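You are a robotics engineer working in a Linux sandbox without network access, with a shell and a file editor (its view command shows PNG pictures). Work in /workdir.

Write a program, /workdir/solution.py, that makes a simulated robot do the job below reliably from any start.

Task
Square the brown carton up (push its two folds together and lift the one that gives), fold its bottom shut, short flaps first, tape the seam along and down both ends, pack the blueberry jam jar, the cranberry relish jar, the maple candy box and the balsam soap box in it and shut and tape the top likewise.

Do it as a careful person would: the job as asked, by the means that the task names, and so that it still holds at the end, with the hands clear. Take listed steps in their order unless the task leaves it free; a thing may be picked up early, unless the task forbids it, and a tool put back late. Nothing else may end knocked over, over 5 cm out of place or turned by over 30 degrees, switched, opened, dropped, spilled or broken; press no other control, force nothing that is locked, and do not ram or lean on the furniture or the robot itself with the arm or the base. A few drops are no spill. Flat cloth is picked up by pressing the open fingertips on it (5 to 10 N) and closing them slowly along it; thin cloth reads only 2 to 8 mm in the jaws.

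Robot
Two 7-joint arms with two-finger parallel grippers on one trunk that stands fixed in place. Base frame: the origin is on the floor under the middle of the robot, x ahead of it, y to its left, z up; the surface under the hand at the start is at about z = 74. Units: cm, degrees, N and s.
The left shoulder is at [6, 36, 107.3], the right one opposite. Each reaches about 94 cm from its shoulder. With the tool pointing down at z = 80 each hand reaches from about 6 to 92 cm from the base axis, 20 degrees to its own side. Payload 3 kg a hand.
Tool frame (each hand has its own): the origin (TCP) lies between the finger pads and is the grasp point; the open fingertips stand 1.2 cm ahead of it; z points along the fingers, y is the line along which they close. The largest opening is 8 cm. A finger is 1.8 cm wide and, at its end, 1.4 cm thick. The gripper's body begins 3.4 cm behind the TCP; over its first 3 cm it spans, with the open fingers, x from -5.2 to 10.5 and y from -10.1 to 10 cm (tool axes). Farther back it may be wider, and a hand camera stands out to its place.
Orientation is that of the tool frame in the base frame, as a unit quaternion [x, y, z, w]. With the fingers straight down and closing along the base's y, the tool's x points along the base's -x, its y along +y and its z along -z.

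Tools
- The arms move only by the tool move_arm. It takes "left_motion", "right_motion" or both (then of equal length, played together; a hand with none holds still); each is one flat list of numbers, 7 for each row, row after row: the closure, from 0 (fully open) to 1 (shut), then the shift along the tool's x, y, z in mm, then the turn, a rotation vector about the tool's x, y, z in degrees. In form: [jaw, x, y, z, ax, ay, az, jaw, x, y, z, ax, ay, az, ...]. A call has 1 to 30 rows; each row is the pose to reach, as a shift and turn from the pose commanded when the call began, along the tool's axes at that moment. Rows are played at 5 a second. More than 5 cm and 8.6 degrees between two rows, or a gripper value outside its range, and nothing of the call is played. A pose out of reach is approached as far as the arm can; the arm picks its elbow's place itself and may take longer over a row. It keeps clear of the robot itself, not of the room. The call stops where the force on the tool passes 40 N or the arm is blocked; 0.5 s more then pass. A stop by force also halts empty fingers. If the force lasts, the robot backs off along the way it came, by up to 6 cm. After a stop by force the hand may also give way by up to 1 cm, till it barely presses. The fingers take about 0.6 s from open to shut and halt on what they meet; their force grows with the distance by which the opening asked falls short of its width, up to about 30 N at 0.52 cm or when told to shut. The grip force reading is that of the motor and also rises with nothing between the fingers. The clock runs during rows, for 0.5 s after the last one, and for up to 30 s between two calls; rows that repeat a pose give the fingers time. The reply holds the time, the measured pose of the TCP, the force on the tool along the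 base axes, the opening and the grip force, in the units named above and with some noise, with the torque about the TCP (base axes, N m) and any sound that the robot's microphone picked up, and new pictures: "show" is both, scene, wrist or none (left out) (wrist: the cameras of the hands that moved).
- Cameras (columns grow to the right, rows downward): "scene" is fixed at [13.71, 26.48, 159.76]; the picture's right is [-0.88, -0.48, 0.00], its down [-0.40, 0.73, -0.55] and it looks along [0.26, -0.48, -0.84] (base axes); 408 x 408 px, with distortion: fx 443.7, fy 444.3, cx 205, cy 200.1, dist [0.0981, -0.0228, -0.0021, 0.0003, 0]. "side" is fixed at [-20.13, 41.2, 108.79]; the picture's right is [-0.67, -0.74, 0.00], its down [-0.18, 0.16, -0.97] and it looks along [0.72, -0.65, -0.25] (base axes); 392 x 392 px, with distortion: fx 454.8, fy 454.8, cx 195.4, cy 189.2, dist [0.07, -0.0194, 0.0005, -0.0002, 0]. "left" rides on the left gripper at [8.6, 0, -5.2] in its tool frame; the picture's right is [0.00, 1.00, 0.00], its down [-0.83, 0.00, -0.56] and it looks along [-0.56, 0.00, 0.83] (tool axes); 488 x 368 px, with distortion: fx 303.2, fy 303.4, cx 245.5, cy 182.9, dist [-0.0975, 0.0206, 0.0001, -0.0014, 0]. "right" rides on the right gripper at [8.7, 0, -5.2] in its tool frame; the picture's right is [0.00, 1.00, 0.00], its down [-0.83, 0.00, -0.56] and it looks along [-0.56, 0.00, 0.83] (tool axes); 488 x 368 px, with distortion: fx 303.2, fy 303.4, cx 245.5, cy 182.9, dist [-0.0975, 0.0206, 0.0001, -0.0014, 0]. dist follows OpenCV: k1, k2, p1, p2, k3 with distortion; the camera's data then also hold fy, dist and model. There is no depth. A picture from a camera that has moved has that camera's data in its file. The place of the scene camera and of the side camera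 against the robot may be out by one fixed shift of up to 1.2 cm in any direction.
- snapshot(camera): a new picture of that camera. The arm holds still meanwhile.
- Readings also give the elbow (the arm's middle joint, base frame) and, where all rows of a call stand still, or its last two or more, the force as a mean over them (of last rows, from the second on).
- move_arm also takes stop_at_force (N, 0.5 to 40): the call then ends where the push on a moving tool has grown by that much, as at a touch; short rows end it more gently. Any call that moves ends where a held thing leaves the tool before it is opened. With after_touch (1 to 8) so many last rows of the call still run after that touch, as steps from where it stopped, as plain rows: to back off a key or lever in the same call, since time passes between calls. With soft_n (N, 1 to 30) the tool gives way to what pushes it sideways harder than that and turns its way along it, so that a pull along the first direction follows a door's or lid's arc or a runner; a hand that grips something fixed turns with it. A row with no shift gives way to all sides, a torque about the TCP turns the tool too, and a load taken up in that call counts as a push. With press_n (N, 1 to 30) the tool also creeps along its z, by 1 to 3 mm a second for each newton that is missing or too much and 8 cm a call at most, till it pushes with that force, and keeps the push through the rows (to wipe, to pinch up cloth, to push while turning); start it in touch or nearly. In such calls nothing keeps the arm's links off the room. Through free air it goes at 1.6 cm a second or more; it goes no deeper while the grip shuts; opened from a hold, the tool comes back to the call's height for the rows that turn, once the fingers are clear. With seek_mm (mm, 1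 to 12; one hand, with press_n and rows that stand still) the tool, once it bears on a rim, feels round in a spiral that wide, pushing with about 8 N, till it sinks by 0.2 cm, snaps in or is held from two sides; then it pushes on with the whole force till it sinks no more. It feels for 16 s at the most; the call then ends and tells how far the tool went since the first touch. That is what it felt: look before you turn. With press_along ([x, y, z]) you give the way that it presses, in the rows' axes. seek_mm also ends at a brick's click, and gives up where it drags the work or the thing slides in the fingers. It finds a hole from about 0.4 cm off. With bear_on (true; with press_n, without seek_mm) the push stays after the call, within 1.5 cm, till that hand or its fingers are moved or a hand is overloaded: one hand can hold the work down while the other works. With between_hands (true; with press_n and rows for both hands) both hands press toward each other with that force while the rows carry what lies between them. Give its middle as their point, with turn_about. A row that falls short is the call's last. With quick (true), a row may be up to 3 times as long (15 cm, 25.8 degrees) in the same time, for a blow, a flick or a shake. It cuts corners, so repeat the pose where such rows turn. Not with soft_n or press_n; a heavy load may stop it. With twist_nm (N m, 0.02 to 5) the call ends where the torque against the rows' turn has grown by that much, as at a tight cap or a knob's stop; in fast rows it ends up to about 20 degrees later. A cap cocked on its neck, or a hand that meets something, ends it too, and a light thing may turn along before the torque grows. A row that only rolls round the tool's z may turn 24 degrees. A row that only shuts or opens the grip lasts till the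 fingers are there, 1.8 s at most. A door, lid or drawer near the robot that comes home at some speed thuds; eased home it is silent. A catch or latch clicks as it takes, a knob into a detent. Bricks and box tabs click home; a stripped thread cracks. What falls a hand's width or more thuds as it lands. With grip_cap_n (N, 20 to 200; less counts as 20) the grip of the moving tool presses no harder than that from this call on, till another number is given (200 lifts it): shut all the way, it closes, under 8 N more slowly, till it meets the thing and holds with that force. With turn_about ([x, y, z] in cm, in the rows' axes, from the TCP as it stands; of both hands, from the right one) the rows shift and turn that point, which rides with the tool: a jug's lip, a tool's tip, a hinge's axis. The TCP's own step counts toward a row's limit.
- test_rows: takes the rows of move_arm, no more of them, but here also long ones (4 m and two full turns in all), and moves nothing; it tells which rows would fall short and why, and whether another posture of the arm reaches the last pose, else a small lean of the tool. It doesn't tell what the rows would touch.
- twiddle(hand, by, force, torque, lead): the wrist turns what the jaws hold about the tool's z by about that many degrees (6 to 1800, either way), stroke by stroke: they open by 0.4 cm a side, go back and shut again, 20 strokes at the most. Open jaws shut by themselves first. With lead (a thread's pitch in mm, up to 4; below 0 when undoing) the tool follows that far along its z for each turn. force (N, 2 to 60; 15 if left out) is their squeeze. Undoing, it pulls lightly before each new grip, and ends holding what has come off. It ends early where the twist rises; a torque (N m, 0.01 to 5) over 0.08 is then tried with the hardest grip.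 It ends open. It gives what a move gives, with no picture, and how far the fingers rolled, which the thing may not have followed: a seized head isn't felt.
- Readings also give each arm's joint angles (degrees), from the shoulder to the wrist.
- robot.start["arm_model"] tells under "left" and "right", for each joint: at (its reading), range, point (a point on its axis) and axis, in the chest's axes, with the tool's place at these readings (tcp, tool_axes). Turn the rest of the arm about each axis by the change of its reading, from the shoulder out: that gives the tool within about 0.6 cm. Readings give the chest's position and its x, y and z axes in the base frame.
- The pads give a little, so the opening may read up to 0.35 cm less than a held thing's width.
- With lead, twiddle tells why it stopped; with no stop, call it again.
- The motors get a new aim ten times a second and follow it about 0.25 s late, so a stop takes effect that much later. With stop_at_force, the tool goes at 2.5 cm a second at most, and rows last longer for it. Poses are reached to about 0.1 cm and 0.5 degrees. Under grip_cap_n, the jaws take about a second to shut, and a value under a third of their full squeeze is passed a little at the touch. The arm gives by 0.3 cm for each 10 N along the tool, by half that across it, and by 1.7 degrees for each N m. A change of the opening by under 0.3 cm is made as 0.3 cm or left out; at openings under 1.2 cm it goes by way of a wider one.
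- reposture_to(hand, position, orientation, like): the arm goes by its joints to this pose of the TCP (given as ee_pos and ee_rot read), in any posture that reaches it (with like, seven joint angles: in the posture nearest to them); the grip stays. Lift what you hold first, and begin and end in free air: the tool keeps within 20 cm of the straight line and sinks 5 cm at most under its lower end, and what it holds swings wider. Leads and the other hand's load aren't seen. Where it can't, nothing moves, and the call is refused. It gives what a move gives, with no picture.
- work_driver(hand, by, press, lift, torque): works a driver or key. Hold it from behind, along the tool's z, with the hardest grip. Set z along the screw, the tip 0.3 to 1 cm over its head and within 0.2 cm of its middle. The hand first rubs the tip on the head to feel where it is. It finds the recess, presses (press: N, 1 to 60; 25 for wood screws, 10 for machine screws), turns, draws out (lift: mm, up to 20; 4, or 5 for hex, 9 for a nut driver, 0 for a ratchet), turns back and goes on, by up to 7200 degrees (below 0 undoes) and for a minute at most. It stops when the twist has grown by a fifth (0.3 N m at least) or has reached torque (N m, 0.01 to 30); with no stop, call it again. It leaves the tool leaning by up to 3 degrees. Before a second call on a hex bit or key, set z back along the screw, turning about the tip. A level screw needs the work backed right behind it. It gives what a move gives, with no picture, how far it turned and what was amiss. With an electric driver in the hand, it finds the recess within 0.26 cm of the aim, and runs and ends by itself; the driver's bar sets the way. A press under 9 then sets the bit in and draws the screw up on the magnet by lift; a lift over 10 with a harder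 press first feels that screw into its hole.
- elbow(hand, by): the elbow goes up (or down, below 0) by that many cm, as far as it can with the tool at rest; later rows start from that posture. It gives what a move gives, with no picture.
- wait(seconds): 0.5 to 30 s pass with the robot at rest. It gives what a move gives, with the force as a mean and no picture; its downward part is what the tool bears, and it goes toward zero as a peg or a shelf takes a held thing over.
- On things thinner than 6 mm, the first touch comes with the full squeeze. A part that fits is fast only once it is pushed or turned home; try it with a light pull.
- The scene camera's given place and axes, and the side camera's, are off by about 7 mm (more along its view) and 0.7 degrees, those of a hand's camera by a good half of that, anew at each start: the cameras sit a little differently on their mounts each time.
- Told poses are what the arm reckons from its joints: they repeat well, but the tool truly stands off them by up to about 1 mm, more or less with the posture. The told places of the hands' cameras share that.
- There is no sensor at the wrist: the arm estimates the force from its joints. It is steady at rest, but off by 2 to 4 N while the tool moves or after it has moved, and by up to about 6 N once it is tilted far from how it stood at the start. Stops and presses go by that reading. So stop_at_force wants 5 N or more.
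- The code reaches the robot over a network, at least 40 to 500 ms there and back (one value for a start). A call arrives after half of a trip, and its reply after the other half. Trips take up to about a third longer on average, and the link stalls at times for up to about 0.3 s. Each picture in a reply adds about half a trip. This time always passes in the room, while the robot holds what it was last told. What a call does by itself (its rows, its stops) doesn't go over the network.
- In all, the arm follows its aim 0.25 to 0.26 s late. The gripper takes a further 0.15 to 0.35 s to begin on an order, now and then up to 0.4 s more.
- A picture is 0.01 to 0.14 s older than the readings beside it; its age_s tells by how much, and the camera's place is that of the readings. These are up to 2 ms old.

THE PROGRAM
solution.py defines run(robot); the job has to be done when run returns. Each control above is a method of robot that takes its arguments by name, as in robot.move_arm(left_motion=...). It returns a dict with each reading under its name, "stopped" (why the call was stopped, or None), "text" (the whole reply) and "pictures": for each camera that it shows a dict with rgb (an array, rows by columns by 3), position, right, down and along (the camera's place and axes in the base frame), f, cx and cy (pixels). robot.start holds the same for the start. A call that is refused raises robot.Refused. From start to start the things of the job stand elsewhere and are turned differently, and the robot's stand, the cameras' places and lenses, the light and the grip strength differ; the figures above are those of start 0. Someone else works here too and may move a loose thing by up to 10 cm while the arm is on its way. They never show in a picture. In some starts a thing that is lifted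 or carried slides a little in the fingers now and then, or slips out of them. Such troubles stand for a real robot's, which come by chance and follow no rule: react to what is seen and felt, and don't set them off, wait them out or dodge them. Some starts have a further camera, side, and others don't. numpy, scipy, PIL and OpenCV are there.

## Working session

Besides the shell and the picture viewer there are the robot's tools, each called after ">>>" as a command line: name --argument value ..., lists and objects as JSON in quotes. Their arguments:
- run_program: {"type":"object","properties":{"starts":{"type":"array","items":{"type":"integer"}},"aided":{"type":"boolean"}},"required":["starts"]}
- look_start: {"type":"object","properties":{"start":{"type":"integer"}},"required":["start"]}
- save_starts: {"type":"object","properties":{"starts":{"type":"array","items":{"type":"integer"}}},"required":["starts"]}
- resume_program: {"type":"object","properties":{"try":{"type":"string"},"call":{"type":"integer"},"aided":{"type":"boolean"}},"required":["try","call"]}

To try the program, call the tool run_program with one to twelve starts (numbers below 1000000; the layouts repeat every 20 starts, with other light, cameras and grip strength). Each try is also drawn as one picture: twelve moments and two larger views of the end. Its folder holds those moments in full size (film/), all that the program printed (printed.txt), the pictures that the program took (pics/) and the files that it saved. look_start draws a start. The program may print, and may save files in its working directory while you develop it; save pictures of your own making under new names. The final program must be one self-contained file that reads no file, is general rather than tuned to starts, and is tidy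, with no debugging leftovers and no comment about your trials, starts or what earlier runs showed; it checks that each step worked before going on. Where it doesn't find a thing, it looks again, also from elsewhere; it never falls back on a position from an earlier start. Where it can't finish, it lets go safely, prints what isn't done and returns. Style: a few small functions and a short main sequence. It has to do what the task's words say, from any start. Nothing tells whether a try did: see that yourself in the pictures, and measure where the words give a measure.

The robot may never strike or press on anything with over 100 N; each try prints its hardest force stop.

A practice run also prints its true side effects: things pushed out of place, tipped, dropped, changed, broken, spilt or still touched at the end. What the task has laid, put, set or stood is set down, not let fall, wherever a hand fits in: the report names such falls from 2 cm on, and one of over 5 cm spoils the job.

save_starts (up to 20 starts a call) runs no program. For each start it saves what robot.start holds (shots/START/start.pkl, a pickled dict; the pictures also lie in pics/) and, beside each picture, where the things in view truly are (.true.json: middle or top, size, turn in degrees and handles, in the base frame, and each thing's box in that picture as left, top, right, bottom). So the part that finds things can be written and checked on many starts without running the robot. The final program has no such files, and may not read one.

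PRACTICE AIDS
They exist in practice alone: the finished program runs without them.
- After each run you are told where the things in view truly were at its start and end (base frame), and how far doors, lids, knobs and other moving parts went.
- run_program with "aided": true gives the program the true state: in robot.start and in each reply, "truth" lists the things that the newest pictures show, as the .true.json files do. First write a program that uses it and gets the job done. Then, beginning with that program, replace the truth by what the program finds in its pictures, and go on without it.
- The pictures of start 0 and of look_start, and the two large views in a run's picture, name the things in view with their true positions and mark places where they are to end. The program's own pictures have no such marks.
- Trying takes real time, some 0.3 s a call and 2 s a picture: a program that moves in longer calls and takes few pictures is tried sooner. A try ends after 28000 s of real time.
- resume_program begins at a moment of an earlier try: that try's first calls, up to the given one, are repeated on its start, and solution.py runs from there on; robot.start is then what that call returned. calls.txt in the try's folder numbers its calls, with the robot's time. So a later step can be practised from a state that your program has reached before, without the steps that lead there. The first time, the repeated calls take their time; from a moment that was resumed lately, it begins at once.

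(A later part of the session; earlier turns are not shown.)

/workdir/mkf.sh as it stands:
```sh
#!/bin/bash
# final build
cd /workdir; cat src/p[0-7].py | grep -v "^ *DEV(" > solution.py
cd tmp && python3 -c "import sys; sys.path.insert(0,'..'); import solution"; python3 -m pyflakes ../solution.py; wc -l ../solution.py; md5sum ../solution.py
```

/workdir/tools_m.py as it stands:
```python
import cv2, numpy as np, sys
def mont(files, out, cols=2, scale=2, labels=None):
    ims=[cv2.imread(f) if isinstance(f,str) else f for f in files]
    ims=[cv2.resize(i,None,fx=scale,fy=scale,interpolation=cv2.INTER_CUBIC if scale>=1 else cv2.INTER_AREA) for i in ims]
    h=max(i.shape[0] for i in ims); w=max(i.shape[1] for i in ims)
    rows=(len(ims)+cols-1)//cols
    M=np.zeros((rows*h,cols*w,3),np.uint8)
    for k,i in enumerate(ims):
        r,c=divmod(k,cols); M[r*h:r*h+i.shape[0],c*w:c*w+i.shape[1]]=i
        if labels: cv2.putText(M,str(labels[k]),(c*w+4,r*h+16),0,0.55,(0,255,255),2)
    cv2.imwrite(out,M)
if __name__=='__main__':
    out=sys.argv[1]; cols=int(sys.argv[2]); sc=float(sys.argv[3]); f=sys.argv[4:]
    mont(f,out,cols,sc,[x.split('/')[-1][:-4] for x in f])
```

```bash
cd /workdir; cat src/p4.py src/p6.py
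```

```text
# ---------------------------------------------------------------- setting the carton up

LYING = Shape(oblong(22.7, 26.3, 89.6), 'warm', 'not warm')     # squared, on its side
STANDING = Shape(oblong(22.7, 15.7, 100.2), 'warm', 'not warm')     # on end, all flaps straight


def sheet_route(scene):
    """Places through which the flat carton slides to where it is squared, short of what stands behind it."""
    goal = vec(max(46, scene.edge + 13), -24, -96, 0)
    behind = ~scene.free & (CELLS[..., 0] > max(scene.carton[0], scene.edge + 25))
    route = []
    for k in np.linspace(0, 1, 13)[1:]:
        place = scene.carton + (goal - scene.carton) * vec(k, k ** 0.7, k ** 1.5, 0)
        while (cells_under(place, -19.5, 19.5, 14) & behind).any() and place[0] > scene.edge + 8:
            place[0] -= 0.5
        route.append(place)
    return route


def clear_room(rig, scene, route):
    """Puts aside what the carton or the hands would run into."""
    zone = np.any([cells_under(place, -19, 19, 13.5) for place in route], 0)
    again(put_aside, rig, scene, GUN, zone | cells_under(route[-1], 0, 26, 6) | work_zone(scene.work))
    zone |= cells_under(route[-1], -34, 0, 6) | cells_under(route[-1], -26, 0, 13)
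    zone |= cells_under(scene.work, -21, 21, 24) | cells_under(scene.work, -29, 0, 16)
    for name in sorted(scene.others(GUN), key=lambda n: -scene.places[n][1]):
        again(put_aside, rig, scene, name, zone)


def view_sheet(rig, scene):
    rig.rest('left')
    for _ in range(3):
        place = find_sheet([from_above(rig, at_height(scene.carton, 118) - X * 2)], scene.carton, vec(12, 12, 35, 0))
        if place is None:
            rig.rest('right')
            place = find_sheet(survey(rig), *ANYWHERE)
            rig.rest('left')
        if place is None:
            break
        moved, scene.carton = norm((place - scene.carton)[:2]), place
        if moved < 3:
            return
    raise Trouble('the flat carton is not in sight')


def slide(rig, way):
    """Presses both hands on the flat carton and slides it along a way, at whose end the hands stand abreast."""
    def pose(hand, place, height):
        yaw = place[2] - way[-1][2] - 80
        point = at_height(place, 75.9 + height) + heading(yaw) * 13.5 * SIDE[hand] + heading(yaw + 90) * np.clip(44 - way[0][0], 0, 6)
        return Pose(point, pitched(yaw + 180, 8 * (hand == 'left')), 0.5)

    rig.rest(*HANDS)
    rig.both(lambda h: [pose(h, way[0], 14), pose(h, way[0], 1.5)])
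    rig.both(lambda h: [pose(h, way[0], -0.45)] * 2, step=0.6)
    rig.both(lambda h: [pose(h, place, -0.45) for place in way], step=1.2, swing=4)
    rig.both(lambda h: [pose(h, way[-1], 2), pose(h, way[-1], 16)])


def bring_sheet(rig, scene):
    """Brings the flat carton to where it is squared."""
    route = sheet_route(scene)
    for _ in range(6):
        rig.rest('right')
        for name in scene.others(GUN):
            scene.inspect(rig, name)
        clear_room(rig, scene, route)
        view_sheet(rig, scene)
        route = sheet_route(scene)
        if (abs(scene.carton - route[-1]) < vec(1.5, 1.5, 5, 1)).all():
            return
        clear_room(rig, scene, route)
        way = [scene.carton] + [place for place in route if abs(place[2] - scene.carton[2]) < 36]
        slide(rig, way)
        scene.carton = way[-1]
    raise Trouble('the flat carton does not slide into place')


def left_fold_pose(sheet, angle, squeeze, lean):
    """The left fingertips against the lower fold, while the wall there stands at angle."""
    R = turn(sheet.t, -lean) @ pitched(sheet.place[2] + 180)
    height = 1.8 * sin(lean) - 0.1      # of the fingers' edge over the hinge
    if height > 0.35 * cos(angle):
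        s = (height * cos(angle) - 0.35) / sin(angle)
    else:
        s = min(0, (0.35 * cos(angle) - height) * sin(lean) / cos(lean) - 0.35 * sin(angle))
    return Pose(sheet.at(-18.5 + squeeze + s, 0, height + 0.35) - R @ vec(-0.9, 0, 1.2), R, 0.15)


def right_fold_pose(sheet, angle, squeeze, press=0):
    """The right fingertips in the notch of the fold that rises, while its wall stands at angle."""
    R = turn(sheet.t, 6) @ pitched(sheet.place[2] + 180)
    z = 0.35 + 15 * sin(angle) + max(0, -0.35 * cos(angle)) - press
    return Pose(sheet.at(3.5 + 15 * cos(angle) - squeeze, 0, z) - R @ vec(0.9, 0, 1.2), R, 0.15)


def open_sheet(rig, sheet):
    """Pushes the two folds together, lifts the one that gives, and bends it past square since it springs back."""
    def follow(steps, step):
        rig.move({'left': [left_fold_pose(sheet, angle, squeeze, lean) for angle, squeeze, lean, _ in steps],
                  'right': [right_fold_pose(sheet, angle, squeeze, press) for angle, squeeze, _, press in steps]}, step=step)

    rig.move({'left': [raised(left_fold_pose(sheet, 2, -1, 3), 12)], 'right': [raised(right_fold_pose(sheet, 2, -1), 12)]})
    follow([(2, -1, 3, 0)], 2)
    follow([(2, 1, 3, 0)] * 3, 0.5)
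    follow([(10, 0.9, 3, 0), (15, 0.6, 3, 0), (20, 0.4, 3, 0), (20, 0.4, 3, 0)], 0.6)
    follow([(30, 0.3, 3, 0), (40, 0.2, 8, 0.05), (50, 0.15, 17, 0.1), (60, 0.15, 24, 0.1), (70, 0.1, 30, 0.15),
            (80, 0.1, 30, 0.2), (88, 0.1, 30, 0.5), (90, 0, 30, 0.8)], 0.8)
    rig.go('left', rig.here('left', Z * 2 - sheet.u * 1.5), rig.here('left', Z * 14 - sheet.u * 5), step=1.5)
    rig.go('right', *[right_fold_pose(sheet, angle, 0, min(0.8, 2.6 - angle / 60)) for angle in range(90, 136, 5)], step=0.9)
    rig.wait(8)
    rig.go('right', *[right_fold_pose(sheet, angle, 0, 0.1) for angle in range(130, 84, -5)], step=0.9)
    rig.go('right', rig.here('right', Z + sheet.u * 2), rig.here('right', Z * 8 + sheet.u * 6), step=1.5)


def share_on_table(scene, view, points):
    """The share of these points that is seen against the table, and not against the floor."""
    rays = points - view.eye
    return np.mean(view.eye[0] + rays[:, 0] * (TABLE - view.eye[2]) / rays[:, 2] > scene.edge)


def locate(rig, scene, shape, guess, shear=0, good=0.6):
    """The carton's place, seen from straight above it, or None if it has not this shape."""
    z = min(shape.outline[0, 2] + 36, 131)
    for shift in (vec(-4.5, 0, 0), vec(-5, 4, 0), vec(0, -3, 2)):
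        view = from_above(rig, at_height(guess, z) + shift)
        place, score = fit([view], shape, guess, vec(12, 12, 30, shear))
        if score > good * max(0.6, share_on_table(scene, view, placed(shape.outline, place)[0])):
            if norm((place - guess)[:2]) < 4:
                return place
            guess = place


def square_up(rig, scene):
    """Opens the flat carton into a tube, which lies on its side."""
    for _ in range(3):
        bring_sheet(rig, scene)
        sheet = Frame(scene.carton, TABLE)
        try:
            open_sheet(rig, sheet)
        except Trouble as why:
            print('squaring is tried again:', why)
            rig.both(lambda h: [rig.here(h, Z + sheet.u * SIDE[h] * 2), rig.here(h, Z * 16 + sheet.u * SIDE[h] * 5)])
        rig.rest('left')
        place = locate(rig, scene, LYING, vec(*sheet.at(-6.2, 0)[:2], scene.carton[2], 0), good=0.55)
        still_flat = fit([rig.seen], SHEET, scene.carton, vec(3, 3, 10, 0))[1] > 0.56
        if place is not None and not still_flat:
            scene.carton = place
            return
    raise Trouble('the carton does not open')


def tip_up(rig, box, end):
    """Takes the lying carton by a short bottom flap and tips it up to stand at end."""
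    middle = box.at(-0.3, 0, 7.85)
    grip = Pose(box.at(-11.5, -11.8, 12.3), pitched(box.place[2] + 90, 60), 0.65)
    before = grip._replace(p=grip.p - grip.R[:, 2] * 5)

    def tipped(angle, lift):
        spin = turn(box.u, -angle)
        centre = at_height(middle[:2] + (end - middle[:2]) * angle / 90, TABLE + 7.85 * cos(angle) + 13.2 * sin(angle) + lift)
        return Pose(centre + spin @ (grip.p - middle), spin @ grip.R)

    rig.rest('right')
    rig.swing('left', raised(before, 10), (25, 17, 54, 135, -88, 72, -45))
    rig.go('left', before)
    rig.go('left', grip, step=1)
    rig.jaws(['left'], 1)
    if rig.opening('left') > 0.15:
        rig.attempt({'left': [tipped(angle, 0.4) for angle in range(0, 91, 10)] + [tipped(90, 0)]}, step=1.5, swing=5)
    rig.jaws(['left'], 0.7)
    p, R, _ = rig.aim['left']
    rig.attempt({'left': [Pose(p + Z * 8, turn(box.u, 30) @ R) if p[2] > 96 else Pose(p - R[:, 2] * 5)]}, step=2)
    rig.rest('left')


def stand_up(rig, scene):
    """Stands the carton bottom up."""
    for _ in range(3):
        lying = scene.carton
        end = vec(max(scene.work[0], scene.edge + 12), lying[1])
        tip_up(rig, Frame(lying, TABLE), end)
        scene.carton = locate(rig, scene, STANDING, vec(*end, lying[2] + 8, -16), shear=25)
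        if scene.carton is not None:
            return
        scene.carton = locate(rig, scene, LYING, lying, good=0.55)
        if scene.carton is None:
            break
    raise Trouble('the carton does not stand on end')


def pinch_pose(place, hand, z, jaw=None):
    """A hand over the middle of a short flap of the standing carton."""
    across = heading(place[2] + place[3])
    return Pose(Frame(place, z).at(11 * SIDE[hand], 0) + across * 0.17 * SIDE[hand], pitched(place[2] + place[3] - 90), jaw)


def true_up(rig, scene):
    """Carries the standing carton by its short flaps to the work place and makes its corners square."""
    goal = scene.work
    for _ in range(4):
        place = scene.carton
        rig.both(lambda h: [pinch_pose(place, h, 109, 0.55), pinch_pose(place, h, 103)])
        if not rig.attempt({h: [pinch_pose(place, h, 98.3)] for h in HANDS}, step=1, stop_at_force=12):
            rig.jaws(HANDS, 1)
            beyond = goal - vec(0, 0, 0, np.clip(place[3] * 0.5 + np.sign(place[3]) * 5, -14, 14))
            way = [place + (beyond - place) * k for k in np.linspace(0, 1, 6)] + [beyond, goal]
            rig.attempt({h: [pinch_pose(p, h, 98.8) for p in way] + [pinch_pose(goal, h, 98.3)] for h in HANDS}, step=1.5, swing=5)
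            rig.jaws(HANDS, 0.55)
        between = (rig.aim['left'].p + rig.aim['right'].p) / 2
        rig.both(lambda h: [rig.here(h, Z * 6)])
        rig.rest('left')
        scene.carton = locate(rig, scene, STANDING, vec(*between[:2], goal[2], 0), shear=25)
        if scene.carton is None:
            break
        if (abs(scene.carton - goal) < vec(1.5, 2, 5, 3)).all():
            return
    raise Trouble('the carton does not stand square')

# ---------------------------------------------------------------- turning the carton over and packing it

CLAMP_POSTURE = {'left': (-10, 56, 56, 111, 46, 30, -126), 'right': (54, 45, -80, 158, 94, 109, -168)}
# The goods in their order, each with the side or the end of the carton that it goes to.
GOODS = {'blueberry jam jar': -1, 'cranberry relish jar': 1, 'maple candy box': 1, 'balsam soap box': -1}
FLAPS = np.r_[oblong(37.8, 14.4, UPRIGHT + 0.6), oblong(21.7, 31, UPRIGHT + 0.6)]
SPREAD = Shape(FLAPS[(abs(FLAPS[:, :2]) > (12, 8.5)).any(1)], 'warm', 'not warm')      # the top flaps level


def clamp_pose(box, hand, roll, tilt, z, gap):
    """A level hand against an end wall, rolled about the carton's length."""
    inward, camera = -SIDE[hand] * box.u, turn(box.u, -roll) @ -Z
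    R = tool_axes(inward * cos(tilt) + camera * sin(tilt), camera)
    edge = -0.9 * np.sign(tilt)
    return Pose(at_height(box.place, z) - inward * (11.35 + gap) + camera * edge - R @ vec(edge, 0, 1.2), R, 0.2)


def turn_over(rig, scene):
    """Rolls the carton onto its taped bottom between the two hands, and sets it where the left hand reaches into it."""
    def follow(way, **options):
        rig.both(lambda h: [clamp_pose(box, h, *point) for point in way], **options)

    def clamped():
        return (rig.force('right') - rig.force('left')) @ box.u > 10

    for _ in range(3):
        box = find_box(rig, scene, BOTTOM_UP)
        rig.rest(*HANDS)
        for h in HANDS:
            rig.swing(h, clamp_pose(box, h, 0, 25, 100, 7), CLAMP_POSTURE[h])
        follow([(0, 25, 100, 7), (0, 9, 84.8, 2)], step=2)
        follow([(0, 9, 84.8, -0.6)] * 2, step=0.5)
        if clamped():
            break
        follow([(0, 9, 84.8, 2), (0, 25, 100, 7)])
        rig.rest(*HANDS)
    else:
        raise Trouble('the hands get no hold on the carton')
    follow([(0, 6, 91, -0.6)], step=1)
    scene.carton = vec(scene.work[0], -24, scene.work[2], 0)
    box = Frame(scene.carton, UPRIGHT)
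    follow([(0, 6, 91, -0.6)], step=1, swing=2)
    follow([(roll, 6 - roll / 15, 91, -0.6) for roll in range(10, 181, 10)], swing=6)
    follow([(180, -9, 83.2, -0.6)], step=1)
    if not clamped():
        raise Trouble('the carton has left the hands')
    follow([(180, -9, 82, -0.6), (180, -9, 82, 0.6), (180, -9, 83, 2.5)], step=0.5)
    follow([(180, -25, 100, 7)], step=2.5)
    rig.rest(*HANDS)
    find_box(rig, scene, UPRIGHT, outline(UPRIGHT + 7.5))


def bend_out(rig, box, long):
    """Bends a pair of top flaps out and far down, so that they spring back to about level."""
    def inside(hand, up):
        return raised(flap_pose(box, hand, long, 0, -1, 1.2), up)

    rig.both(lambda h: [inside(h, 0)._replace(p=box.at(15 * SIDE[h], 9 * SIDE[h] * long, 14))])
    rig.both(lambda h: [Pose(box.at(2 * SIDE[h], 7 * SIDE[h], 11))] * long + [inside(h, 3.5), inside(h, 0)])
    if not sweep(rig, box, long, -1, range(0, -161, -10)):
        sweep(rig, box, long, -1, range(-160, -69, 10), step=1.5)
    rig.both(lambda h: [rig.here(h, Z * 10)])


def open_top(rig, scene):
    """Spreads the four top flaps, so that a hand can dip into the carton."""
    for _ in range(3):
        box = Frame(scene.carton, UPRIGHT)
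        bend_out(rig, box, False)
        bend_out(rig, box, True)
        rig.rest(*HANDS)
        box = find_box(rig, scene, UPRIGHT, SPREAD, good=0.3)
        if min(covered(rig.seen, box, s, v, 0.5) for s, v in ((16, -2), (-16, -2), (0, 13), (0, -13))) > 0.5:
            return
    raise Trouble('the top flaps do not stay open')


def packed_pose(box, name):
    """Where the hand lets go of one of the goods: the jars stand in the middle, the boxes lie at the ends."""
    side = GOODS[name]
    if 'jar' in name:
        return Pose(box.at(0, 3.5 * side, -5.2), pitched(box.place[2] + 90 * side, 18), 0.15)
    return Pose(box.at(6.2 * side, 1.1, -4.5), turn(box.t, -15 * side) @ pitched(box.place[2] - 90, 10), 0.28)


def put_in(rig, scene, name):
    take(rig, scene, name, to_pack=True)
    grasp, goal = scene.grasp, packed_pose(Frame(scene.carton, UPRIGHT), name)
    between = Pose(at_height((grasp.p + goal.p) / 2, 95), pitched(100, 18))
    way = [Pose(at_height(grasp.p, 95), grasp.R), between, Pose(at_height(goal.p, 95), goal.R)]
    carry(rig, scene, *way, Pose(at_height(goal.p, 91.5)))
    if lower(rig, scene, goal) > 1.5:
        take_back(rig, scene, *way[::-1])
    release(rig, scene, goal)
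    rig.go('left', raised(between, 4))


def looks(view, box, name):
    """The colours at the place in the carton that one of the goods goes to."""
    spot = (0, 3.4 * GOODS[name], -5) if 'jar' in name else (7 * GOODS[name], 0, -7.5)
    return view.sample(view.tint, patch(box, *spot))


def pack(rig, scene):
    """Puts the goods in, each till it shows at its place."""
    box = Frame(scene.carton, UPRIGHT)
    for name in GOODS:
        empty = looks(rig.seen, box, name)
        for _ in range(5):
            rig.rest('right')
            try:
                put_in(rig, scene, name)
            except Slip as slip:
                print(slip)
            rig.rest('left')
            box = find_box(rig, scene, UPRIGHT, SPREAD, good=0.3)
            DEV('looks', abs(looks(rig.seen, box, name) - empty).sum(-1).mean())
            if abs(looks(rig.seen, box, name) - empty).sum(-1).mean() > 0.035:
                break
        else:
            raise Trouble(f'the {name} does not show in the carton')
        del scene.places[name]


def overlap(scene):
    """How far the carton stands in the way of a hand that lays the gun in its own place."""
    return 0 if scene.gun_home is None else scene.gun_home[1] + 25 - scene.carton[1]


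def seal_top(rig, scene):
    seal(rig, scene, UPRIGHT, -90, work_zone(scene.carton) if overlap(scene) > 2 else cells_under(scene.carton, -13, 13, 9.5))


def put_gun_back(rig, scene):
    """Where the carton stands on the gun's own place, pushes it to the left and lays the gun there."""
    def push(by, up=0):
        R = turn(box.u, -18) @ pitched(box.place[2] + 180, 40)
        return Pose(box.at(12.8 - by, 0, up - 3), R, 0.3)

    if scene.gun_home is not None:
        box = Frame(scene.carton, UPRIGHT)
        distance = max(0, overlap(scene))
        rig.go('right', push(-2, 14), push(-2))
        rig.go('right', push(distance), push(distance - 2), step=1)
        rig.go('right', push(distance - 3, 14))
        scene.carton = np.r_[box.at(-distance, 0)[:2], box.place[2:]]
        find_box(rig, scene, UPRIGHT)
        again(return_gun, rig, scene, cells_under(scene.carton, -13, 13, 9.5))
    laid = scene.places[GUN]
    scene.inspect(rig, GUN)
    rig.rest(*HANDS)
    if scene.gun_home is not None or norm((scene.places[GUN] - laid)[:2]) > 4 or abs(wrap(scene.places[GUN][2] - laid[2])) > 25:
        raise Trouble(f'the {GUN} does not lie in its place')
```

```bash
cd /workdir; ./mkf.sh; rm -rf src_098; cp -r src src_098; grep -n "DEV" solution.py
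```

```text
1442 ../solution.py
b90a44b90171769be6d3dd2dad4521fe  ../solution.py
python3.13: No module named pyflakes
```

>>> run_program --starts '[406,407,408,409,410,411,412,413]'

```text
start 406: the program ran to its end; ended at 834 s after 318 calls; force stops 0; side effects: none; picture: runs/098_start406/film.png
truly, at the start (base frame, cm): brown carton middle [61.3, -20.5, 74.2], turned -106.0 degrees; blueberry jam jar middle [73.5, 4.1, 76.8], turned 84.0 degrees; brown carton inside top [56.5, -19.1, 81.8], turned -106.0 degrees; cranberry relish jar middle [73.7, 14.0, 76.8], turned -109.0 degrees; maple candy box middle [60.0, 3.6, 75.5], turned 170.0 degrees; balsam soap box middle [55.7, 18.1, 75.5], turned 60.0 degrees; brown carton left bottom flap middle [53.6, -14.6, 74.8], turned to 0.0 degrees (shut 90.0, open 0.0); brown carton front bottom flap middle [52.3, -17.9, 74.2], turned to 0.0 degrees (shut 90.0, open 0.0); brown carton left wall middle [62.3, -17.1, 74.8], turned to 2.0 degrees (shut 90.0, open 0.0); brown carton back bottom flap middle [48.2, -32.3, 75.1], turned to 0.0 degrees (shut 90.0, open 0.0); brown carton back wall middle [57.3, -34.9, 75.1], turned to 178.0 degrees (shut 90.0, open 0.0); brown carton right bottom flap middle [47.6, -35.8, 74.4], turned to -0.0 degrees (shut 90.0, open 0.0); brown carton right wall middle [56.3, -38.3, 74.4], turned to 2.0 degrees (shut 90.0, open 0.0); brown carton left top flap middle [70.9, -19.5, 74.8], turned to 0.0 degrees (shut 90.0, open 0.0); brown carton front top flap middle [70.4, -23.0, 74.2], turned to 0.0 degrees (shut 90.0, open 0.0); brown carton back top flap middle [66.3, -37.4, 75.1], turned to 0.0 degrees (shut 90.0, open 0.0)
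truly, at the end (base frame, cm): brown carton middle [53.5, -27.9, 79.7], turned -117.0 degrees; blueberry jam jar middle [43.4, -22.7, 77.2], turned -178.0 degrees; brown carton inside top [46.6, -24.4, 74.8], turned -117.0 degrees; cranberry relish jar middle [49.6, -26.0, 77.2], turned 162.0 degrees; maple candy box middle [67.6, 24.9, 75.5], turned 170.0 degrees; balsam soap box middle [55.7, 18.1, 75.5], turned 60.0 degrees; brown carton right top flap middle [39.8, -37.4, 85.1], turned to -87.0 degrees (shut 90.0, open 0.0); brown carton front top flap middle [56.9, -29.6, 85.8], turned to -82.1 degrees (shut 90.0, open 0.0); brown carton right wall middle [41.7, -34.1, 79.7], turned to 92.3 degrees (shut 90.0, open 0.0); red tape gun middle [65.6, -55.5, 76.9], turned 9.0 degrees; brown carton left top flap middle [53.7, -10.8, 85.2], turned to -85.8 degrees (shut 90.0, open 0.0); brown carton right bottom flap middle [43.6, -30.8, 74.6], turned to 90.3 degrees (shut 90.0, open 0.0)
truly, parts that move: brown carton left bottom flap turns from 90 (shut) to 0 (open) degrees: 0 at the start, 0 to 156.6 on the way, 92.3 at the end; brown carton front bottom flap turns from 90 (shut) to 0 (open) degrees: 0 at the start, 0 to 90.4 on the way, 90.3 at the end; brown carton left wall turns from 90 (shut) to 0 (open) degrees: 2 at the start, 2 to 135 on the way, 92.3 at the end; brown carton back bottom flap turns from 90 (shut) to 0 (open) degrees: 0 at the start, 0 to 90.5 on the way, 90.3 at the end; brown carton back wall turns from 90 (shut) to 0 (open) degrees: 178 at the start, 45 to 178 on the way, 87.7 at the end; brown carton right bottom flap turns from 90 (shut) to 0 (open) degrees: -0 at the start, -0 to 153.2 on the way, 90.3 at the end; brown carton right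 wall turns from 90 (shut) to 0 (open) degrees: 2 at the start, 2 to 135 on the way, 92.3 at the end; brown carton left top flap turns from 90 (shut) to 0 (open) degrees: 0 at the start, -160.5 to 0 on the way, -85.8 at the end
the tape gun slipped; it is taken up again
Stopped: left hand out of reach, approached as far as the arm can: row 7 (row 7: the arm is stretched; short by 1.2 cm and 0.0 degrees). Not done: pack the goods, shut and tape its top, put the tape gun back.

start 407: the program ran to its end; ended at 1027 s after 412 calls; force stops 0; side effects: none; picture: runs/098_start407/film.png
truly, at the start (base frame, cm): brown carton middle [42.2, -9.6, 74.2], turned -81.0 degrees; blueberry jam jar middle [52.5, 7.7, 76.8], turned -65.0 degrees; brown carton inside top [37.3, -10.4, 81.8], turned -81.0 degrees; cranberry relish jar middle [51.5, 16.5, 76.8], turned -77.0 degrees; maple candy box middle [31.8, 8.7, 75.5], turned 148.0 degrees; balsam soap box middle [42.6, 13.1, 75.5], turned -65.0 degrees; carton leaflet middle [77.0, -21.6, 87.3], turned -100.0 degrees; brown carton back top flap middle [53.8, -23.0, 75.1], turned to 0.0 degrees (shut 90.0, open 0.0); brown carton right top flap middle [54.0, -26.5, 74.4], turned to -0.0 degrees (shut 90.0, open 0.0); brown carton front top flap middle [51.5, -8.1, 74.2], turned to 0.0 degrees (shut 90.0, open 0.0); brown carton left top flap middle [50.6, -4.7, 74.8], turned to 0.0 degrees (shut 90.0, open 0.0); brown carton back wall middle [44.5, -24.4, 75.1], turned to 178.0 degrees (shut 90.0, open 0.0); brown carton right wall middle [45.1, -27.9, 74.4], turned to 2.0 degrees (shut 90.0, open 0.0); brown carton left wall middle [41.7, -6.1, 74.8], turned to 2.0 degrees (shut 90.0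, open 0.0); brown carton back bottom flap middle [35.3, -25.8, 75.1], turned to 0.0 degrees (shut 90.0, open 0.0); brown carton right bottom flap middle [36.2, -29.3, 74.4], turned to -0.0 degrees (shut 90.0, open 0.0)
truly, at the end (base frame, cm): brown carton middle [49.7, -27.0, 79.7], turned -111.0 degrees; blueberry jam jar middle [39.7, -22.7, 77.1], turned 40.0 degrees; brown carton inside top [42.5, -24.2, 74.8], turned -111.0 degrees; cranberry relish jar middle [45.7, -25.4, 77.1], turned -156.0 degrees; maple candy box middle [38.6, -30.0, 76.2], turned 164.0 degrees; balsam soap box middle [44.5, -17.3, 76.2], turned -27.0 degrees; red tape gun middle [45.1, -49.7, 76.9], turned 12.0 degrees; brown carton right top flap middle [40.1, -30.9, 84.8], turned to 91.3 degrees (shut 90.0, open 0.0); brown carton right wall middle [38.5, -34.4, 79.7], turned to 92.2 degrees (shut 90.0, open 0.0); brown carton front top flap middle [46.1, -25.6, 85.3], turned to 90.3 degrees (shut 90.0, open 0.0); brown carton back top flap middle [39.1, -22.3, 85.3], turned to 90.3 degrees (shut 90.0, open 0.0)
truly, parts that move: brown carton back top flap turns from 90 (shut) to 0 (open) degrees: 0 at the start, -160.2 to 90.4 on the way, 90.3 at the end; brown carton right top flap turns from 90 (shut) to 0 (open) degrees: -0 at the start, -163 to 155.2 on the way, 91.3 at the end; brown carton front top flap turns from 90 (shut) to 0 (open) degrees: 0 at the start, -157.9 to 90.4 on the way, 90.3 at the end; brown carton left top flap turns from 90 (shut) to 0 (open) degrees: 0 at the start, -159.5 to 153.3 on the way, 90.9 at the end; brown carton back wall turns from 90 (shut) to 0 (open) degrees: 178 at the start, 45 to 178 on the way, 87.8 at the end; brown carton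 right wall turns from 90 (shut) to 0 (open) degrees: 2 at the start, 2 to 135 on the way, 92.2 at the end; brown carton left wall turns from 90 (shut) to 0 (open) degrees: 2 at the start, 2 to 135 on the way, 92.2 at the end; brown carton back bottom flap turns from 90 (shut) to 0 (open) degrees: 0 at the start, 0 to 90.4 on the way, 90 at the end
the tape gun slipped; it is taken up again
The carton is packed and taped at its bottom and top.

start 408: the program ran to its end; ended at 911 s after 362 calls; force stops 0; side effects: none; picture: runs/098_start408/film.png
truly, at the start (base frame, cm): blueberry jam jar middle [57.8, 3.2, 76.8], turned -20.0 degrees; brown carton inside top [37.0, -15.8, 81.8], turned -80.0 degrees; cranberry relish jar middle [55.2, 12.6, 76.8], turned 150.0 degrees; maple candy box middle [39.0, 4.0, 75.5], turned -80.0 degrees; balsam soap box middle [45.0, 17.3, 75.5], turned 51.0 degrees; brown carton back wall middle [44.6, -29.7, 75.1], turned to 178.0 degrees (shut 90.0, open 0.0); brown carton right wall middle [45.2, -33.1, 74.4], turned to 2.0 degrees (shut 90.0, open 0.0); brown carton back top flap middle [53.8, -28.0, 75.1], turned to 0.0 degrees (shut 90.0, open 0.0); brown carton back bottom flap middle [35.3, -31.3, 75.1], turned to 0.0 degrees (shut 90.0, open 0.0); brown carton right bottom flap middle [36.3, -34.7, 74.4], turned to -0.0 degrees (shut 90.0, open 0.0); brown carton left wall middle [41.3, -11.4, 74.8], turned to 2.0 degrees (shut 90.0, open 0.0); brown carton front top flap middle [51.2, -13.3, 74.2], turned to 0.0 degrees (shut 90.0, open 0.0); brown carton front bottom flap middle [32.7, -16.5, 74.2], turned to 0.0 degrees (shut 90.0, open 0.0); brown carton left top flap middle [50.2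, -9.9, 74.8], turned to 0.0 degrees (shut 90.0, open 0.0); brown carton left bottom flap middle [32.5, -13.0, 74.8], turned to 0.0 degrees (shut 90.0, open 0.0); red tape gun middle [48.0, -50.5, 76.9], turned 24.0 degrees
truly, at the end (base frame, cm): brown carton middle [49.7, -26.7, 79.7], turned -109.0 degrees; blueberry jam jar middle [39.4, -22.7, 77.1], turned 92.0 degrees; brown carton inside top [42.5, -24.2, 74.8], turned -109.0 degrees; cranberry relish jar middle [45.5, -25.3, 77.1], turned 77.0 degrees; maple candy box middle [38.5, -29.9, 76.2], turned -15.0 degrees; balsam soap box middle [44.0, -16.9, 76.2], turned 156.0 degrees; red tape gun middle [48.6, -50.2, 76.9], turned 24.0 degrees; brown carton right top flap middle [40.3, -30.9, 84.8], turned to 91.5 degrees (shut 90.0, open 0.0); brown carton right wall middle [38.8, -34.4, 79.7], turned to 92.3 degrees (shut 90.0, open 0.0); brown carton front top flap middle [46.1, -25.4, 85.3], turned to 90.3 degrees (shut 90.0, open 0.0); brown carton back top flap middle [39.0, -22.3, 85.3], turned to 90.4 degrees (shut 90.0, open 0.0); brown carton right bottom flap middle [40.3, -30.9, 74.5], turned to 89.7 degrees (shut 90.0, open 0.0)
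truly, parts that move: brown carton back wall turns from 90 (shut) to 0 (open) degrees: 178 at the start, 45 to 178 on the way, 87.7 at the end; brown carton right wall turns from 90 (shut) to 0 (open) degrees: 2 at the start, 2 to 135 on the way, 92.3 at the end; brown carton back top flap turns from 90 (shut) to 0 (open) degrees: 0 at the start, -163.9 to 90.4 on the way, 90.4 at the end; brown carton back bottom flap turns from 90 (shut) to 0 (open) degrees: 0 at the start, 0 to 90.4 on the way, 90 at the end; brown carton right bottom flap turns from 90 (shut) to 0 (open) degrees: -0 at the start, -0 to 154.4 on the way, 89.7 at the end; brown carton left wall turns from 90 (shut) to 0 (open) degrees: 2 at the start, 2 to 135 on the way, 92.3 at the end; brown carton front top flap turns from 90 (shut) to 0 (open) degrees: 0 at the start, -160.5 to 90.4 on the way, 90.3 at the end; brown carton front bottom flap turns from 90 (shut) to 0 (open) degrees: 0 at the start, 0 to 90.4 on the way, 90 at the end
The carton is packed and taped at its bottom and top.

start 409: the program ran to its end; ended at 947 s after 403 calls; force stops 0; side effects: none; picture: runs/098_start409/film.png
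truly, at the start (base frame, cm): brown carton middle [38.8, -10.1, 74.2], turned -11.0 degrees; blueberry jam jar middle [50.5, 13.7, 76.8], turned -41.0 degrees; brown carton inside top [37.9, -14.9, 81.8], turned -11.0 degrees; cranberry relish jar middle [53.7, 30.1, 76.8], turned 58.0 degrees; maple candy box middle [32.8, 12.6, 75.5], turned 161.0 degrees; balsam soap box middle [39.4, 24.4, 75.5], turned -111.0 degrees; carton leaflet middle [77.7, -10.6, 87.3], turned -97.0 degrees; brown carton back wall middle [53.5, -13.0, 75.1], turned to 178.0 degrees (shut 90.0, open 0.0); brown carton right bottom flap middle [55.2, -22.5, 74.4], turned to -0.0 degrees (shut 90.0, open 0.0); brown carton back bottom flap middle [51.7, -22.2, 75.1], turned to 0.0 degrees (shut 90.0, open 0.0); brown carton right top flap middle [58.7, -4.8, 74.4], turned to -0.0 degrees (shut 90.0, open 0.0); brown carton back top flap middle [55.4, -3.8, 75.1], turned to 0.0 degrees (shut 90.0, open 0.0); red tape gun middle [45.2, -37.3, 76.9], turned 14.0 degrees; brown carton front bottom flap middle [37.0, -19.3, 74.2], turned to 0.0 degrees (shut 90.0, open 0.0); brown carton left wall middle [35.4, -9.4, 74.8], turned to 2.0 degrees (shut 90.0, open 0.0); brown carton front top flap middle [40.7, -0.9, 74.2], turned to 0.0 degrees (shut 90.0, open 0.0)
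truly, at the end (base frame, cm): brown carton middle [54.4, -16.4, 79.7], turned -111.0 degrees; blueberry jam jar middle [44.2, -12.0, 77.1], turned 63.0 degrees; brown carton inside top [47.3, -13.7, 74.8], turned -111.0 degrees; cranberry relish jar middle [50.4, -15.0, 77.1], turned -36.0 degrees; maple candy box middle [43.5, -19.6, 76.2], turned 164.0 degrees; balsam soap box middle [49.6, -6.7, 76.2], turned -29.0 degrees; brown carton left top flap middle [49.9, -6.5, 84.6], turned to 94.1 degrees (shut 90.0, open 0.0); red tape gun middle [45.2, -37.2, 76.9], turned 14.0 degrees; brown carton left wall middle [51.4, -3.0, 79.7], turned to 92.2 degrees (shut 90.0, open 0.0); brown carton back top flap middle [43.9, -11.7, 85.3], turned to 90.4 degrees (shut 90.0, open 0.0); brown carton right top flap middle [44.9, -20.3, 84.8], turned to 91.4 degrees (shut 90.0, open 0.0); brown carton right wall middle [43.3, -23.8, 79.7], turned to 92.2 degrees (shut 90.0, open 0.0); brown carton back wall middle [40.3, -10.4, 79.7], turned to 87.8 degrees (shut 90.0, open 0.0); brown carton front top flap middle [50.9, -15.1, 85.3], turned to 90.3 degrees (shut 90.0, open 0.0)
truly, parts that move: brown carton back wall turns from 90 (shut) to 0 (open) degrees: 178 at the start, 45 to 178 on the way, 87.8 at the end; brown carton right bottom flap turns from 90 (shut) to 0 (open) degrees: -0 at the start, -0.1 to 157.2 on the way, 89.7 at the end; brown carton back bottom flap turns from 90 (shut) to 0 (open) degrees: 0 at the start, 0 to 90.4 on the way, 90 at the end; brown carton right top flap turns from 90 (shut) to 0 (open) degrees: -0 at the start, -163 to 155.4 on the way, 91.4 at the end; brown carton back top flap turns from 90 (shut) to 0 (open) degrees: 0 at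 the start, -164.6 to 90.5 on the way, 90.4 at the end; brown carton front bottom flap turns from 90 (shut) to 0 (open) degrees: 0 at the start, 0 to 90.5 on the way, 90 at the end; brown carton left wall turns from 90 (shut) to 0 (open) degrees: 2 at the start, 2 to 135 on the way, 92.2 at the end; brown carton front top flap turns from 90 (shut) to 0 (open) degrees: 0 at the start, -158.6 to 90.4 on the way, 90.3 at the end
The carton is packed and taped at its bottom and top.

start 410: the program ran to its end; ended at 895 s after 391 calls; force stops 0; side effects: balsam soap box was let fall 2 cm into its place; picture: runs/098_start410/film.png
truly, at the start (base frame, cm): brown carton middle [43.0, -14.0, 74.2], turned -90.0 degrees; blueberry jam jar middle [50.8, 2.1, 76.8], turned 144.0 degrees; brown carton inside top [38.0, -14.0, 81.8], turned -90.0 degrees; cranberry relish jar middle [54.1, 17.2, 76.8], turned -132.0 degrees; maple candy box middle [37.2, 3.5, 75.5], turned 135.0 degrees; balsam soap box middle [32.2, 15.3, 75.5], turned 59.0 degrees; brown carton back top flap middle [52.4, -29.0, 75.1], turned to 0.0 degrees (shut 90.0, open 0.0); carton leaflet middle [77.0, -21.5, 87.3], turned -90.0 degrees; brown carton right top flap middle [52.0, -32.5, 74.4], turned to -0.0 degrees (shut 90.0, open 0.0); brown carton front top flap middle [52.4, -14.0, 74.2], turned to 0.0 degrees (shut 90.0, open 0.0); brown carton back wall middle [43.0, -29.0, 75.1], turned to 178.0 degrees (shut 90.0, open 0.0); brown carton left top flap middle [52.0, -10.5, 74.8], turned to 0.0 degrees (shut 90.0, open 0.0); brown carton right wall middle [43.0, -32.5, 74.4], turned to 2.0 degrees (shut 90.0, open 0.0); brown carton left wall middle [43.0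, -10.5, 74.8], turned to 2.0 degrees (shut 90.0, open 0.0); brown carton back bottom flap middle [33.6, -29.0, 75.1], turned to 0.0 degrees (shut 90.0, open 0.0); brown carton right bottom flap middle [34.0, -32.5, 74.4], turned to -0.0 degrees (shut 90.0, open 0.0)
truly, at the end (base frame, cm): brown carton middle [49.7, -26.4, 79.7], turned -109.0 degrees; blueberry jam jar middle [39.1, -22.1, 77.1], turned -104.0 degrees; brown carton inside top [42.4, -23.9, 74.8], turned -109.0 degrees; cranberry relish jar middle [45.8, -24.6, 77.1], turned 152.0 degrees; maple candy box middle [38.7, -29.3, 76.2], turned 167.0 degrees; balsam soap box middle [44.3, -16.7, 76.2], turned 155.0 degrees; red tape gun middle [53.8, -52.8, 76.9], turned 10.0 degrees; brown carton right top flap middle [40.3, -30.6, 84.8], turned to 91.4 degrees (shut 90.0, open 0.0); brown carton right wall middle [38.9, -34.2, 79.7], turned to 92.3 degrees (shut 90.0, open 0.0); brown carton front top flap middle [46.1, -25.1, 85.3], turned to 90.3 degrees (shut 90.0, open 0.0); brown carton back top flap middle [38.9, -22.1, 85.3], turned to 90.5 degrees (shut 90.0, open 0.0); brown carton right bottom flap middle [40.3, -30.6, 74.5], turned to 89.7 degrees (shut 90.0, open 0.0)
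truly, parts that move: brown carton back top flap turns from 90 (shut) to 0 (open) degrees: 0 at the start, -165.9 to 90.5 on the way, 90.5 at the end; brown carton right top flap turns from 90 (shut) to 0 (open) degrees: -0 at the start, -160.6 to 151.3 on the way, 91.4 at the end; brown carton front top flap turns from 90 (shut) to 0 (open) degrees: 0 at the start, -158.1 to 90.4 on the way, 90.3 at the end; brown carton back wall turns from 90 (shut) to 0 (open) degrees: 178 at the start, 45 to 178 on the way, 87.7 at the end; brown carton left top flap turns from 90 (shut) to 0 (open) degrees: 0 at the start, -158.7 to 158.4 on the way, 96.1 at the end; brown carton right wall turns from 90 (shut) to 0 (open) degrees: 2 at the start, 2 to 135 on the way, 92.3 at the end; brown carton left wall turns from 90 (shut) to 0 (open) degrees: 2 at the start, 2 to 135 on the way, 92.3 at the end; brown carton back bottom flap turns from 90 (shut) to 0 (open) degrees: 0 at the start, 0 to 90.4 on the way, 90 at the end
Stopped: the tape gun does not lie in its place. Not done: put the tape gun back.

start 411: the program ran to its end; ended at 885 s after 363 calls; force stops 0; side effects: none; picture: runs/098_start411/film.png
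truly, at the start (base frame, cm): brown carton middle [48.0, -4.0, 74.2], turned -90.0 degrees; blueberry jam jar middle [52.2, 15.1, 76.8], turned 102.0 degrees; brown carton inside top [43.0, -4.0, 81.8], turned -90.0 degrees; cranberry relish jar middle [53.1, 24.0, 76.8], turned -40.0 degrees; maple candy box middle [36.0, 18.7, 75.5], turned 67.0 degrees; balsam soap box middle [43.7, 29.7, 75.5], turned -169.0 degrees; brown carton back top flap middle [57.4, -19.0, 75.1], turned to 0.0 degrees (shut 90.0, open 0.0); brown carton back wall middle [48.0, -19.0, 75.1], turned to 178.0 degrees (shut 90.0, open 0.0); brown carton right top flap middle [57.0, -22.5, 74.4], turned to -0.0 degrees (shut 90.0, open 0.0); brown carton right wall middle [48.0, -22.5, 74.4], turned to 2.0 degrees (shut 90.0, open 0.0); brown carton front top flap middle [57.4, -4.0, 74.2], turned to 0.0 degrees (shut 90.0, open 0.0); brown carton back bottom flap middle [38.6, -19.0, 75.1], turned to 0.0 degrees (shut 90.0, open 0.0); brown carton left top flap middle [57.0, -0.5, 74.8], turned to 0.0 degrees (shut 90.0, open 0.0); brown carton left wall middle [48.0, -0.5, 74.8], turned to 2.0 degrees (shut 90.0, open 0.0); brown carton right bottom flap middle [39.0, -22.5, 74.4], turned to -0.0 degrees (shut 90.0, open 0.0); carton leaflet middle [82.0, -11.5, 87.3], turned -90.0 degrees
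truly, at the end (base frame, cm): brown carton middle [51.9, -22.7, 79.7], turned -108.0 degrees; blueberry jam jar middle [42.1, -18.9, 77.1], turned -152.0 degrees; brown carton inside top [44.6, -20.3, 74.8], turned -108.0 degrees; cranberry relish jar middle [48.1, -21.2, 77.1], turned -125.0 degrees; maple candy box middle [41.2, -26.1, 76.2], turned 167.0 degrees; balsam soap box middle [46.4, -13.0, 76.2], turned 155.0 degrees; red tape gun middle [49.6, -44.4, 76.9], turned 10.0 degrees; brown carton right top flap middle [42.6, -27.0, 84.9], turned to 90.8 degrees (shut 90.0, open 0.0); brown carton right wall middle [41.2, -30.6, 79.7], turned to 92.3 degrees (shut 90.0, open 0.0); brown carton front top flap middle [48.3, -21.5, 85.3], turned to 90.3 degrees (shut 90.0, open 0.0); brown carton left top flap middle [46.9, -12.9, 84.7], turned to 92.9 degrees (shut 90.0, open 0.0); brown carton left wall middle [48.2, -9.3, 79.7], turned to 92.3 degrees (shut 90.0, open 0.0)
truly, parts that move: brown carton back top flap turns from 90 (shut) to 0 (open) degrees: 0 at the start, -163.8 to 90.4 on the way, 90.4 at the end; brown carton back wall turns from 90 (shut) to 0 (open) degrees: 178 at the start, 45 to 178 on the way, 87.7 at the end; brown carton right top flap turns from 90 (shut) to 0 (open) degrees: -0 at the start, -161.3 to 152.3 on the way, 90.8 at the end; brown carton right wall turns from 90 (shut) to 0 (open) degrees: 2 at the start, 2 to 135 on the way, 92.3 at the end; brown carton front top flap turns from 90 (shut) to 0 (open) degrees: 0 at the start, -158.9 to 90.4 on the way, 90.3 at the end; brown carton back bottom flap turns from 90 (shut) to 0 (open) degrees: 0 at the start, 0 to 90.5 on the way, 90 at the end; brown carton left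 top flap turns from 90 (shut) to 0 (open) degrees: 0 at the start, -158.3 to 154.9 on the way, 92.9 at the end; brown carton left wall turns from 90 (shut) to 0 (open) degrees: 2 at the start, 2 to 135 on the way, 92.3 at the end
The carton is packed and taped at its bottom and top.

start 412: the program ran to its end; ended at 901 s after 346 calls; force stops 0; side effects: none; picture: runs/098_start412/film.png
truly, at the start (base frame, cm): brown carton middle [48.3, -18.5, 74.2], turned -91.0 degrees; blueberry jam jar middle [58.9, 3.1, 76.8], turned -84.0 degrees; brown carton inside top [43.4, -18.5, 81.8], turned -91.0 degrees; cranberry relish jar middle [53.5, 14.2, 76.8], turned -173.0 degrees; maple candy box middle [38.9, -0.7, 75.5], turned -167.0 degrees; balsam soap box middle [41.1, 15.6, 75.5], turned -128.0 degrees; brown carton back top flap middle [57.6, -33.6, 75.1], turned to 0.0 degrees (shut 90.0, open 0.0); brown carton back wall middle [48.2, -33.5, 75.1], turned to 178.0 degrees (shut 90.0, open 0.0); brown carton front top flap middle [57.7, -18.6, 74.2], turned to 0.0 degrees (shut 90.0, open 0.0); brown carton left top flap middle [57.4, -15.1, 74.8], turned to 0.0 degrees (shut 90.0, open 0.0); brown carton left wall middle [48.4, -15.0, 74.8], turned to 2.0 degrees (shut 90.0, open 0.0); brown carton right top flap middle [57.1, -37.1, 74.4], turned to -0.0 degrees (shut 90.0, open 0.0); brown carton right wall middle [48.1, -37.0, 74.4], turned to 2.0 degrees (shut 90.0, open 0.0); brown carton back bottom flap middle [38.8, -33.4, 75.1], turned to 0.0 degrees (shut 90.0, open 0.0); brown carton front bottom flap middle [39.0, -18.4, 74.2], turned to 0.0 degrees (shut 90.0, open 0.0); brown carton left bottom flap middle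 [39.4, -14.9, 74.8], turned to 0.0 degrees (shut 90.0, open 0.0)
truly, at the end (base frame, cm): brown carton middle [50.4, -26.9, 79.7], turned -108.0 degrees; blueberry jam jar middle [40.1, -23.0, 77.1], turned 28.0 degrees; brown carton inside top [43.2, -24.5, 74.8], turned -108.0 degrees; cranberry relish jar middle [46.6, -25.3, 77.1], turned 112.0 degrees; maple candy box middle [39.7, -30.2, 76.2], turned 167.0 degrees; balsam soap box middle [44.7, -17.2, 76.2], turned -27.0 degrees; red tape gun middle [51.1, -61.7, 76.9], turned 25.0 degrees; brown carton right top flap middle [41.1, -31.2, 84.6], turned to 94.3 degrees (shut 90.0, open 0.0); brown carton right wall middle [39.7, -34.8, 79.7], turned to 92.4 degrees (shut 90.0, open 0.0); brown carton front top flap middle [46.8, -25.7, 85.3], turned to 90.4 degrees (shut 90.0, open 0.0); brown carton back top flap middle [39.7, -22.7, 85.3], turned to 90.4 degrees (shut 90.0, open 0.0); brown carton right bottom flap middle [41.1, -31.2, 74.5], turned to 89.7 degrees (shut 90.0, open 0.0)
truly, parts that move: brown carton back top flap turns from 90 (shut) to 0 (open) degrees: 0 at the start, -162.4 to 90.4 on the way, 90.4 at the end; brown carton back wall turns from 90 (shut) to 0 (open) degrees: 178 at the start, 45 to 178 on the way, 87.6 at the end; brown carton front top flap turns from 90 (shut) to 0 (open) degrees: 0 at the start, -156.3 to 90.4 on the way, 90.4 at the end; brown carton left top flap turns from 90 (shut) to 0 (open) degrees: 0 at the start, -161.1 to 155.1 on the way, 92.3 at the end; brown carton left wall turns from 90 (shut) to 0 (open) degrees: 2 at the start, 2 to 135 on the way, 92.4 at the end; brown carton right top flap turns from 90 (shut) to 0 (open) degrees: -0 at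 the start, -162.4 to 157.7 on the way, 94.3 at the end; brown carton right wall turns from 90 (shut) to 0 (open) degrees: 2 at the start, 2 to 135 on the way, 92.4 at the end; brown carton back bottom flap turns from 90 (shut) to 0 (open) degrees: 0 at the start, 0 to 90.6 on the way, 90 at the end
The carton is packed and taped at its bottom and top.

start 413: the program ran to its end; ended at 37 s after 21 calls; force stops 0; side effects: none; picture: runs/098_start413/film.png
truly, at the start (base frame, cm): blueberry jam jar middle [59.5, -5.6, 76.8], turned -173.0 degrees; brown carton inside top [37.5, -32.1, 81.8], turned -62.0 degrees; cranberry relish jar middle [56.8, 9.3, 76.8], turned -96.0 degrees; maple candy box middle [38.3, -6.7, 75.5], turned 148.0 degrees; balsam soap box middle [43.2, 3.9, 75.5], turned -96.0 degrees; brown carton back wall middle [49.0, -42.9, 75.1], turned to 178.0 degrees (shut 90.0, open 0.0); brown carton right wall middle [50.7, -46.0, 74.4], turned to 2.0 degrees (shut 90.0, open 0.0); brown carton back bottom flap middle [40.7, -47.3, 75.1], turned to 0.0 degrees (shut 90.0, open 0.0); brown carton back top flap middle [57.3, -38.4, 75.1], turned to 0.0 degrees (shut 90.0, open 0.0); brown carton right bottom flap middle [42.7, -50.3, 74.4], turned to -0.0 degrees (shut 90.0, open 0.0); brown carton right top flap middle [58.6, -41.7, 74.4], turned to -0.0 degrees (shut 90.0, open 0.0); brown carton left wall middle [40.2, -26.6, 74.8], turned to 2.0 degrees (shut 90.0, open 0.0); brown carton front bottom flap middle [33.6, -34.2, 74.2], turned to 0.0 degrees (shut 90.0, open 0.0); brown carton front top flap middle [50.1, -25.3, 74.2], turned to 0.0 degrees (shut 90.0, open 0.0); brown carton left bottom flap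 middle [32.3, -30.9, 74.8], turned to 0.0 degrees (shut 90.0, open 0.0); brown carton left top flap middle [48.1, -22.3, 74.8], turned to 0.0 degrees (shut 90.0, open 0.0)
truly, at the end (base frame, cm): blueberry jam jar middle [59.5, -5.6, 76.8], turned -173.0 degrees; brown carton inside top [37.5, -32.1, 81.8], turned -62.0 degrees; cranberry relish jar middle [56.8, 9.3, 76.8], turned -96.0 degrees; maple candy box middle [38.3, -6.7, 75.5], turned 148.0 degrees; balsam soap box middle [43.2, 3.9, 75.5], turned -96.0 degrees; red tape gun middle [46.7, -63.8, 76.9], turned 19.0 degrees; brown carton right bottom flap middle [42.7, -50.3, 74.4], turned to -0.0 degrees (shut 90.0, open 0.0); brown carton back bottom flap middle [40.7, -47.3, 75.1], turned to 0.0 degrees (shut 90.0, open 0.0); brown carton right wall middle [50.7, -46.0, 74.4], turned to 2.0 degrees (shut 90.0, open 0.0); brown carton back wall middle [49.0, -42.9, 75.1], turned to 178.0 degrees (shut 90.0, open 0.0); brown carton right top flap middle [58.6, -41.7, 74.4], turned to -0.0 degrees (shut 90.0, open 0.0); brown carton back top flap middle [57.3, -38.4, 75.1], turned to 0.0 degrees (shut 90.0, open 0.0); brown carton front bottom flap middle [33.6, -34.2, 74.2], turned to 0.0 degrees (shut 90.0, open 0.0)
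truly, parts that move: brown carton back wall turns from 90 (shut) to 0 (open) degrees: 178 at the start, 178 to 178 on the way, 178 at the end; brown carton right wall turns from 90 (shut) to 0 (open) degrees: 2 at the start, 2 to 2 on the way, 2 at the end; brown carton back bottom flap turns from 90 (shut) to 0 (open) degrees: 0 at the start, 0 to 0 on the way, 0 at the end; brown carton back top flap turns from 90 (shut) to 0 (open) degrees: 0 at the start, 0 to 0 on the way, 0 at the end; brown carton right bottom flap turns from 90 (shut) to 0 (open) degrees: -0 at the start, -0 to -0 on the way, -0 at the end; brown carton right top flap turns from 90 (shut) to 0 (open) degrees: -0 at the start, -0 to -0 on the way, -0 at the end; brown carton left wall turns from 90 (shut) to 0 (open) degrees: 2 at the start, 2 to 2 on the way, 2 at the end; brown carton front bottom flap turns from 90 (shut) to 0 (open) degrees: 0 at the start, 0 to 0 on the way, 0 at the end
Stopped: the blueberry jam jar is not in sight. Not done: find the things, square the carton up, stand it bottom up, make its corners square, shut and tape its bottom, turn it over, open its top, pack the goods, shut and tape its top, put the tape gun back.
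```

```bash
cd /workdir; ls runs/098_start413/pics; cat runs/098_start413/calls.txt | cut -c1-160; python3 tools_m.py tmp/a.png 3 1 runs/098_start413/pics/*left.png
```

```text
000_left.json
000_left.png
000_right.json
000_right.png
000_scene.json
000_scene.png
000_side.json
000_side.png
006_left.json
006_left.png
007_right.json
007_right.png
010_left.json
010_left.png
011_right.json
011_right.png
014_left.json
014_left.png
016_left.json
016_left.png
019_left.json
019_left.png
021_left.json
021_left.png
1 0.9 s move_arm
2 3.1 s reposture_to
3 5.6 s reposture_to
4 8.2 s move_arm
5 8.5 s snapshot
6 9.0 s snapshot
7 11.4 s move_arm
8 11.7 s snapshot
9 12.2 s snapshot
10 18.5 s move_arm
11 18.8 s snapshot
12 20.9 s move_arm
13 21.2 s snapshot
14 23.6 s move_arm
15 23.9 s snapshot
16 26.6 s move_arm
17 26.9 s snapshot
18 29.7 s move_arm
19 31.5 s move_arm
20 34.3 s reposture_to
21 36.9 s reposture_to
```

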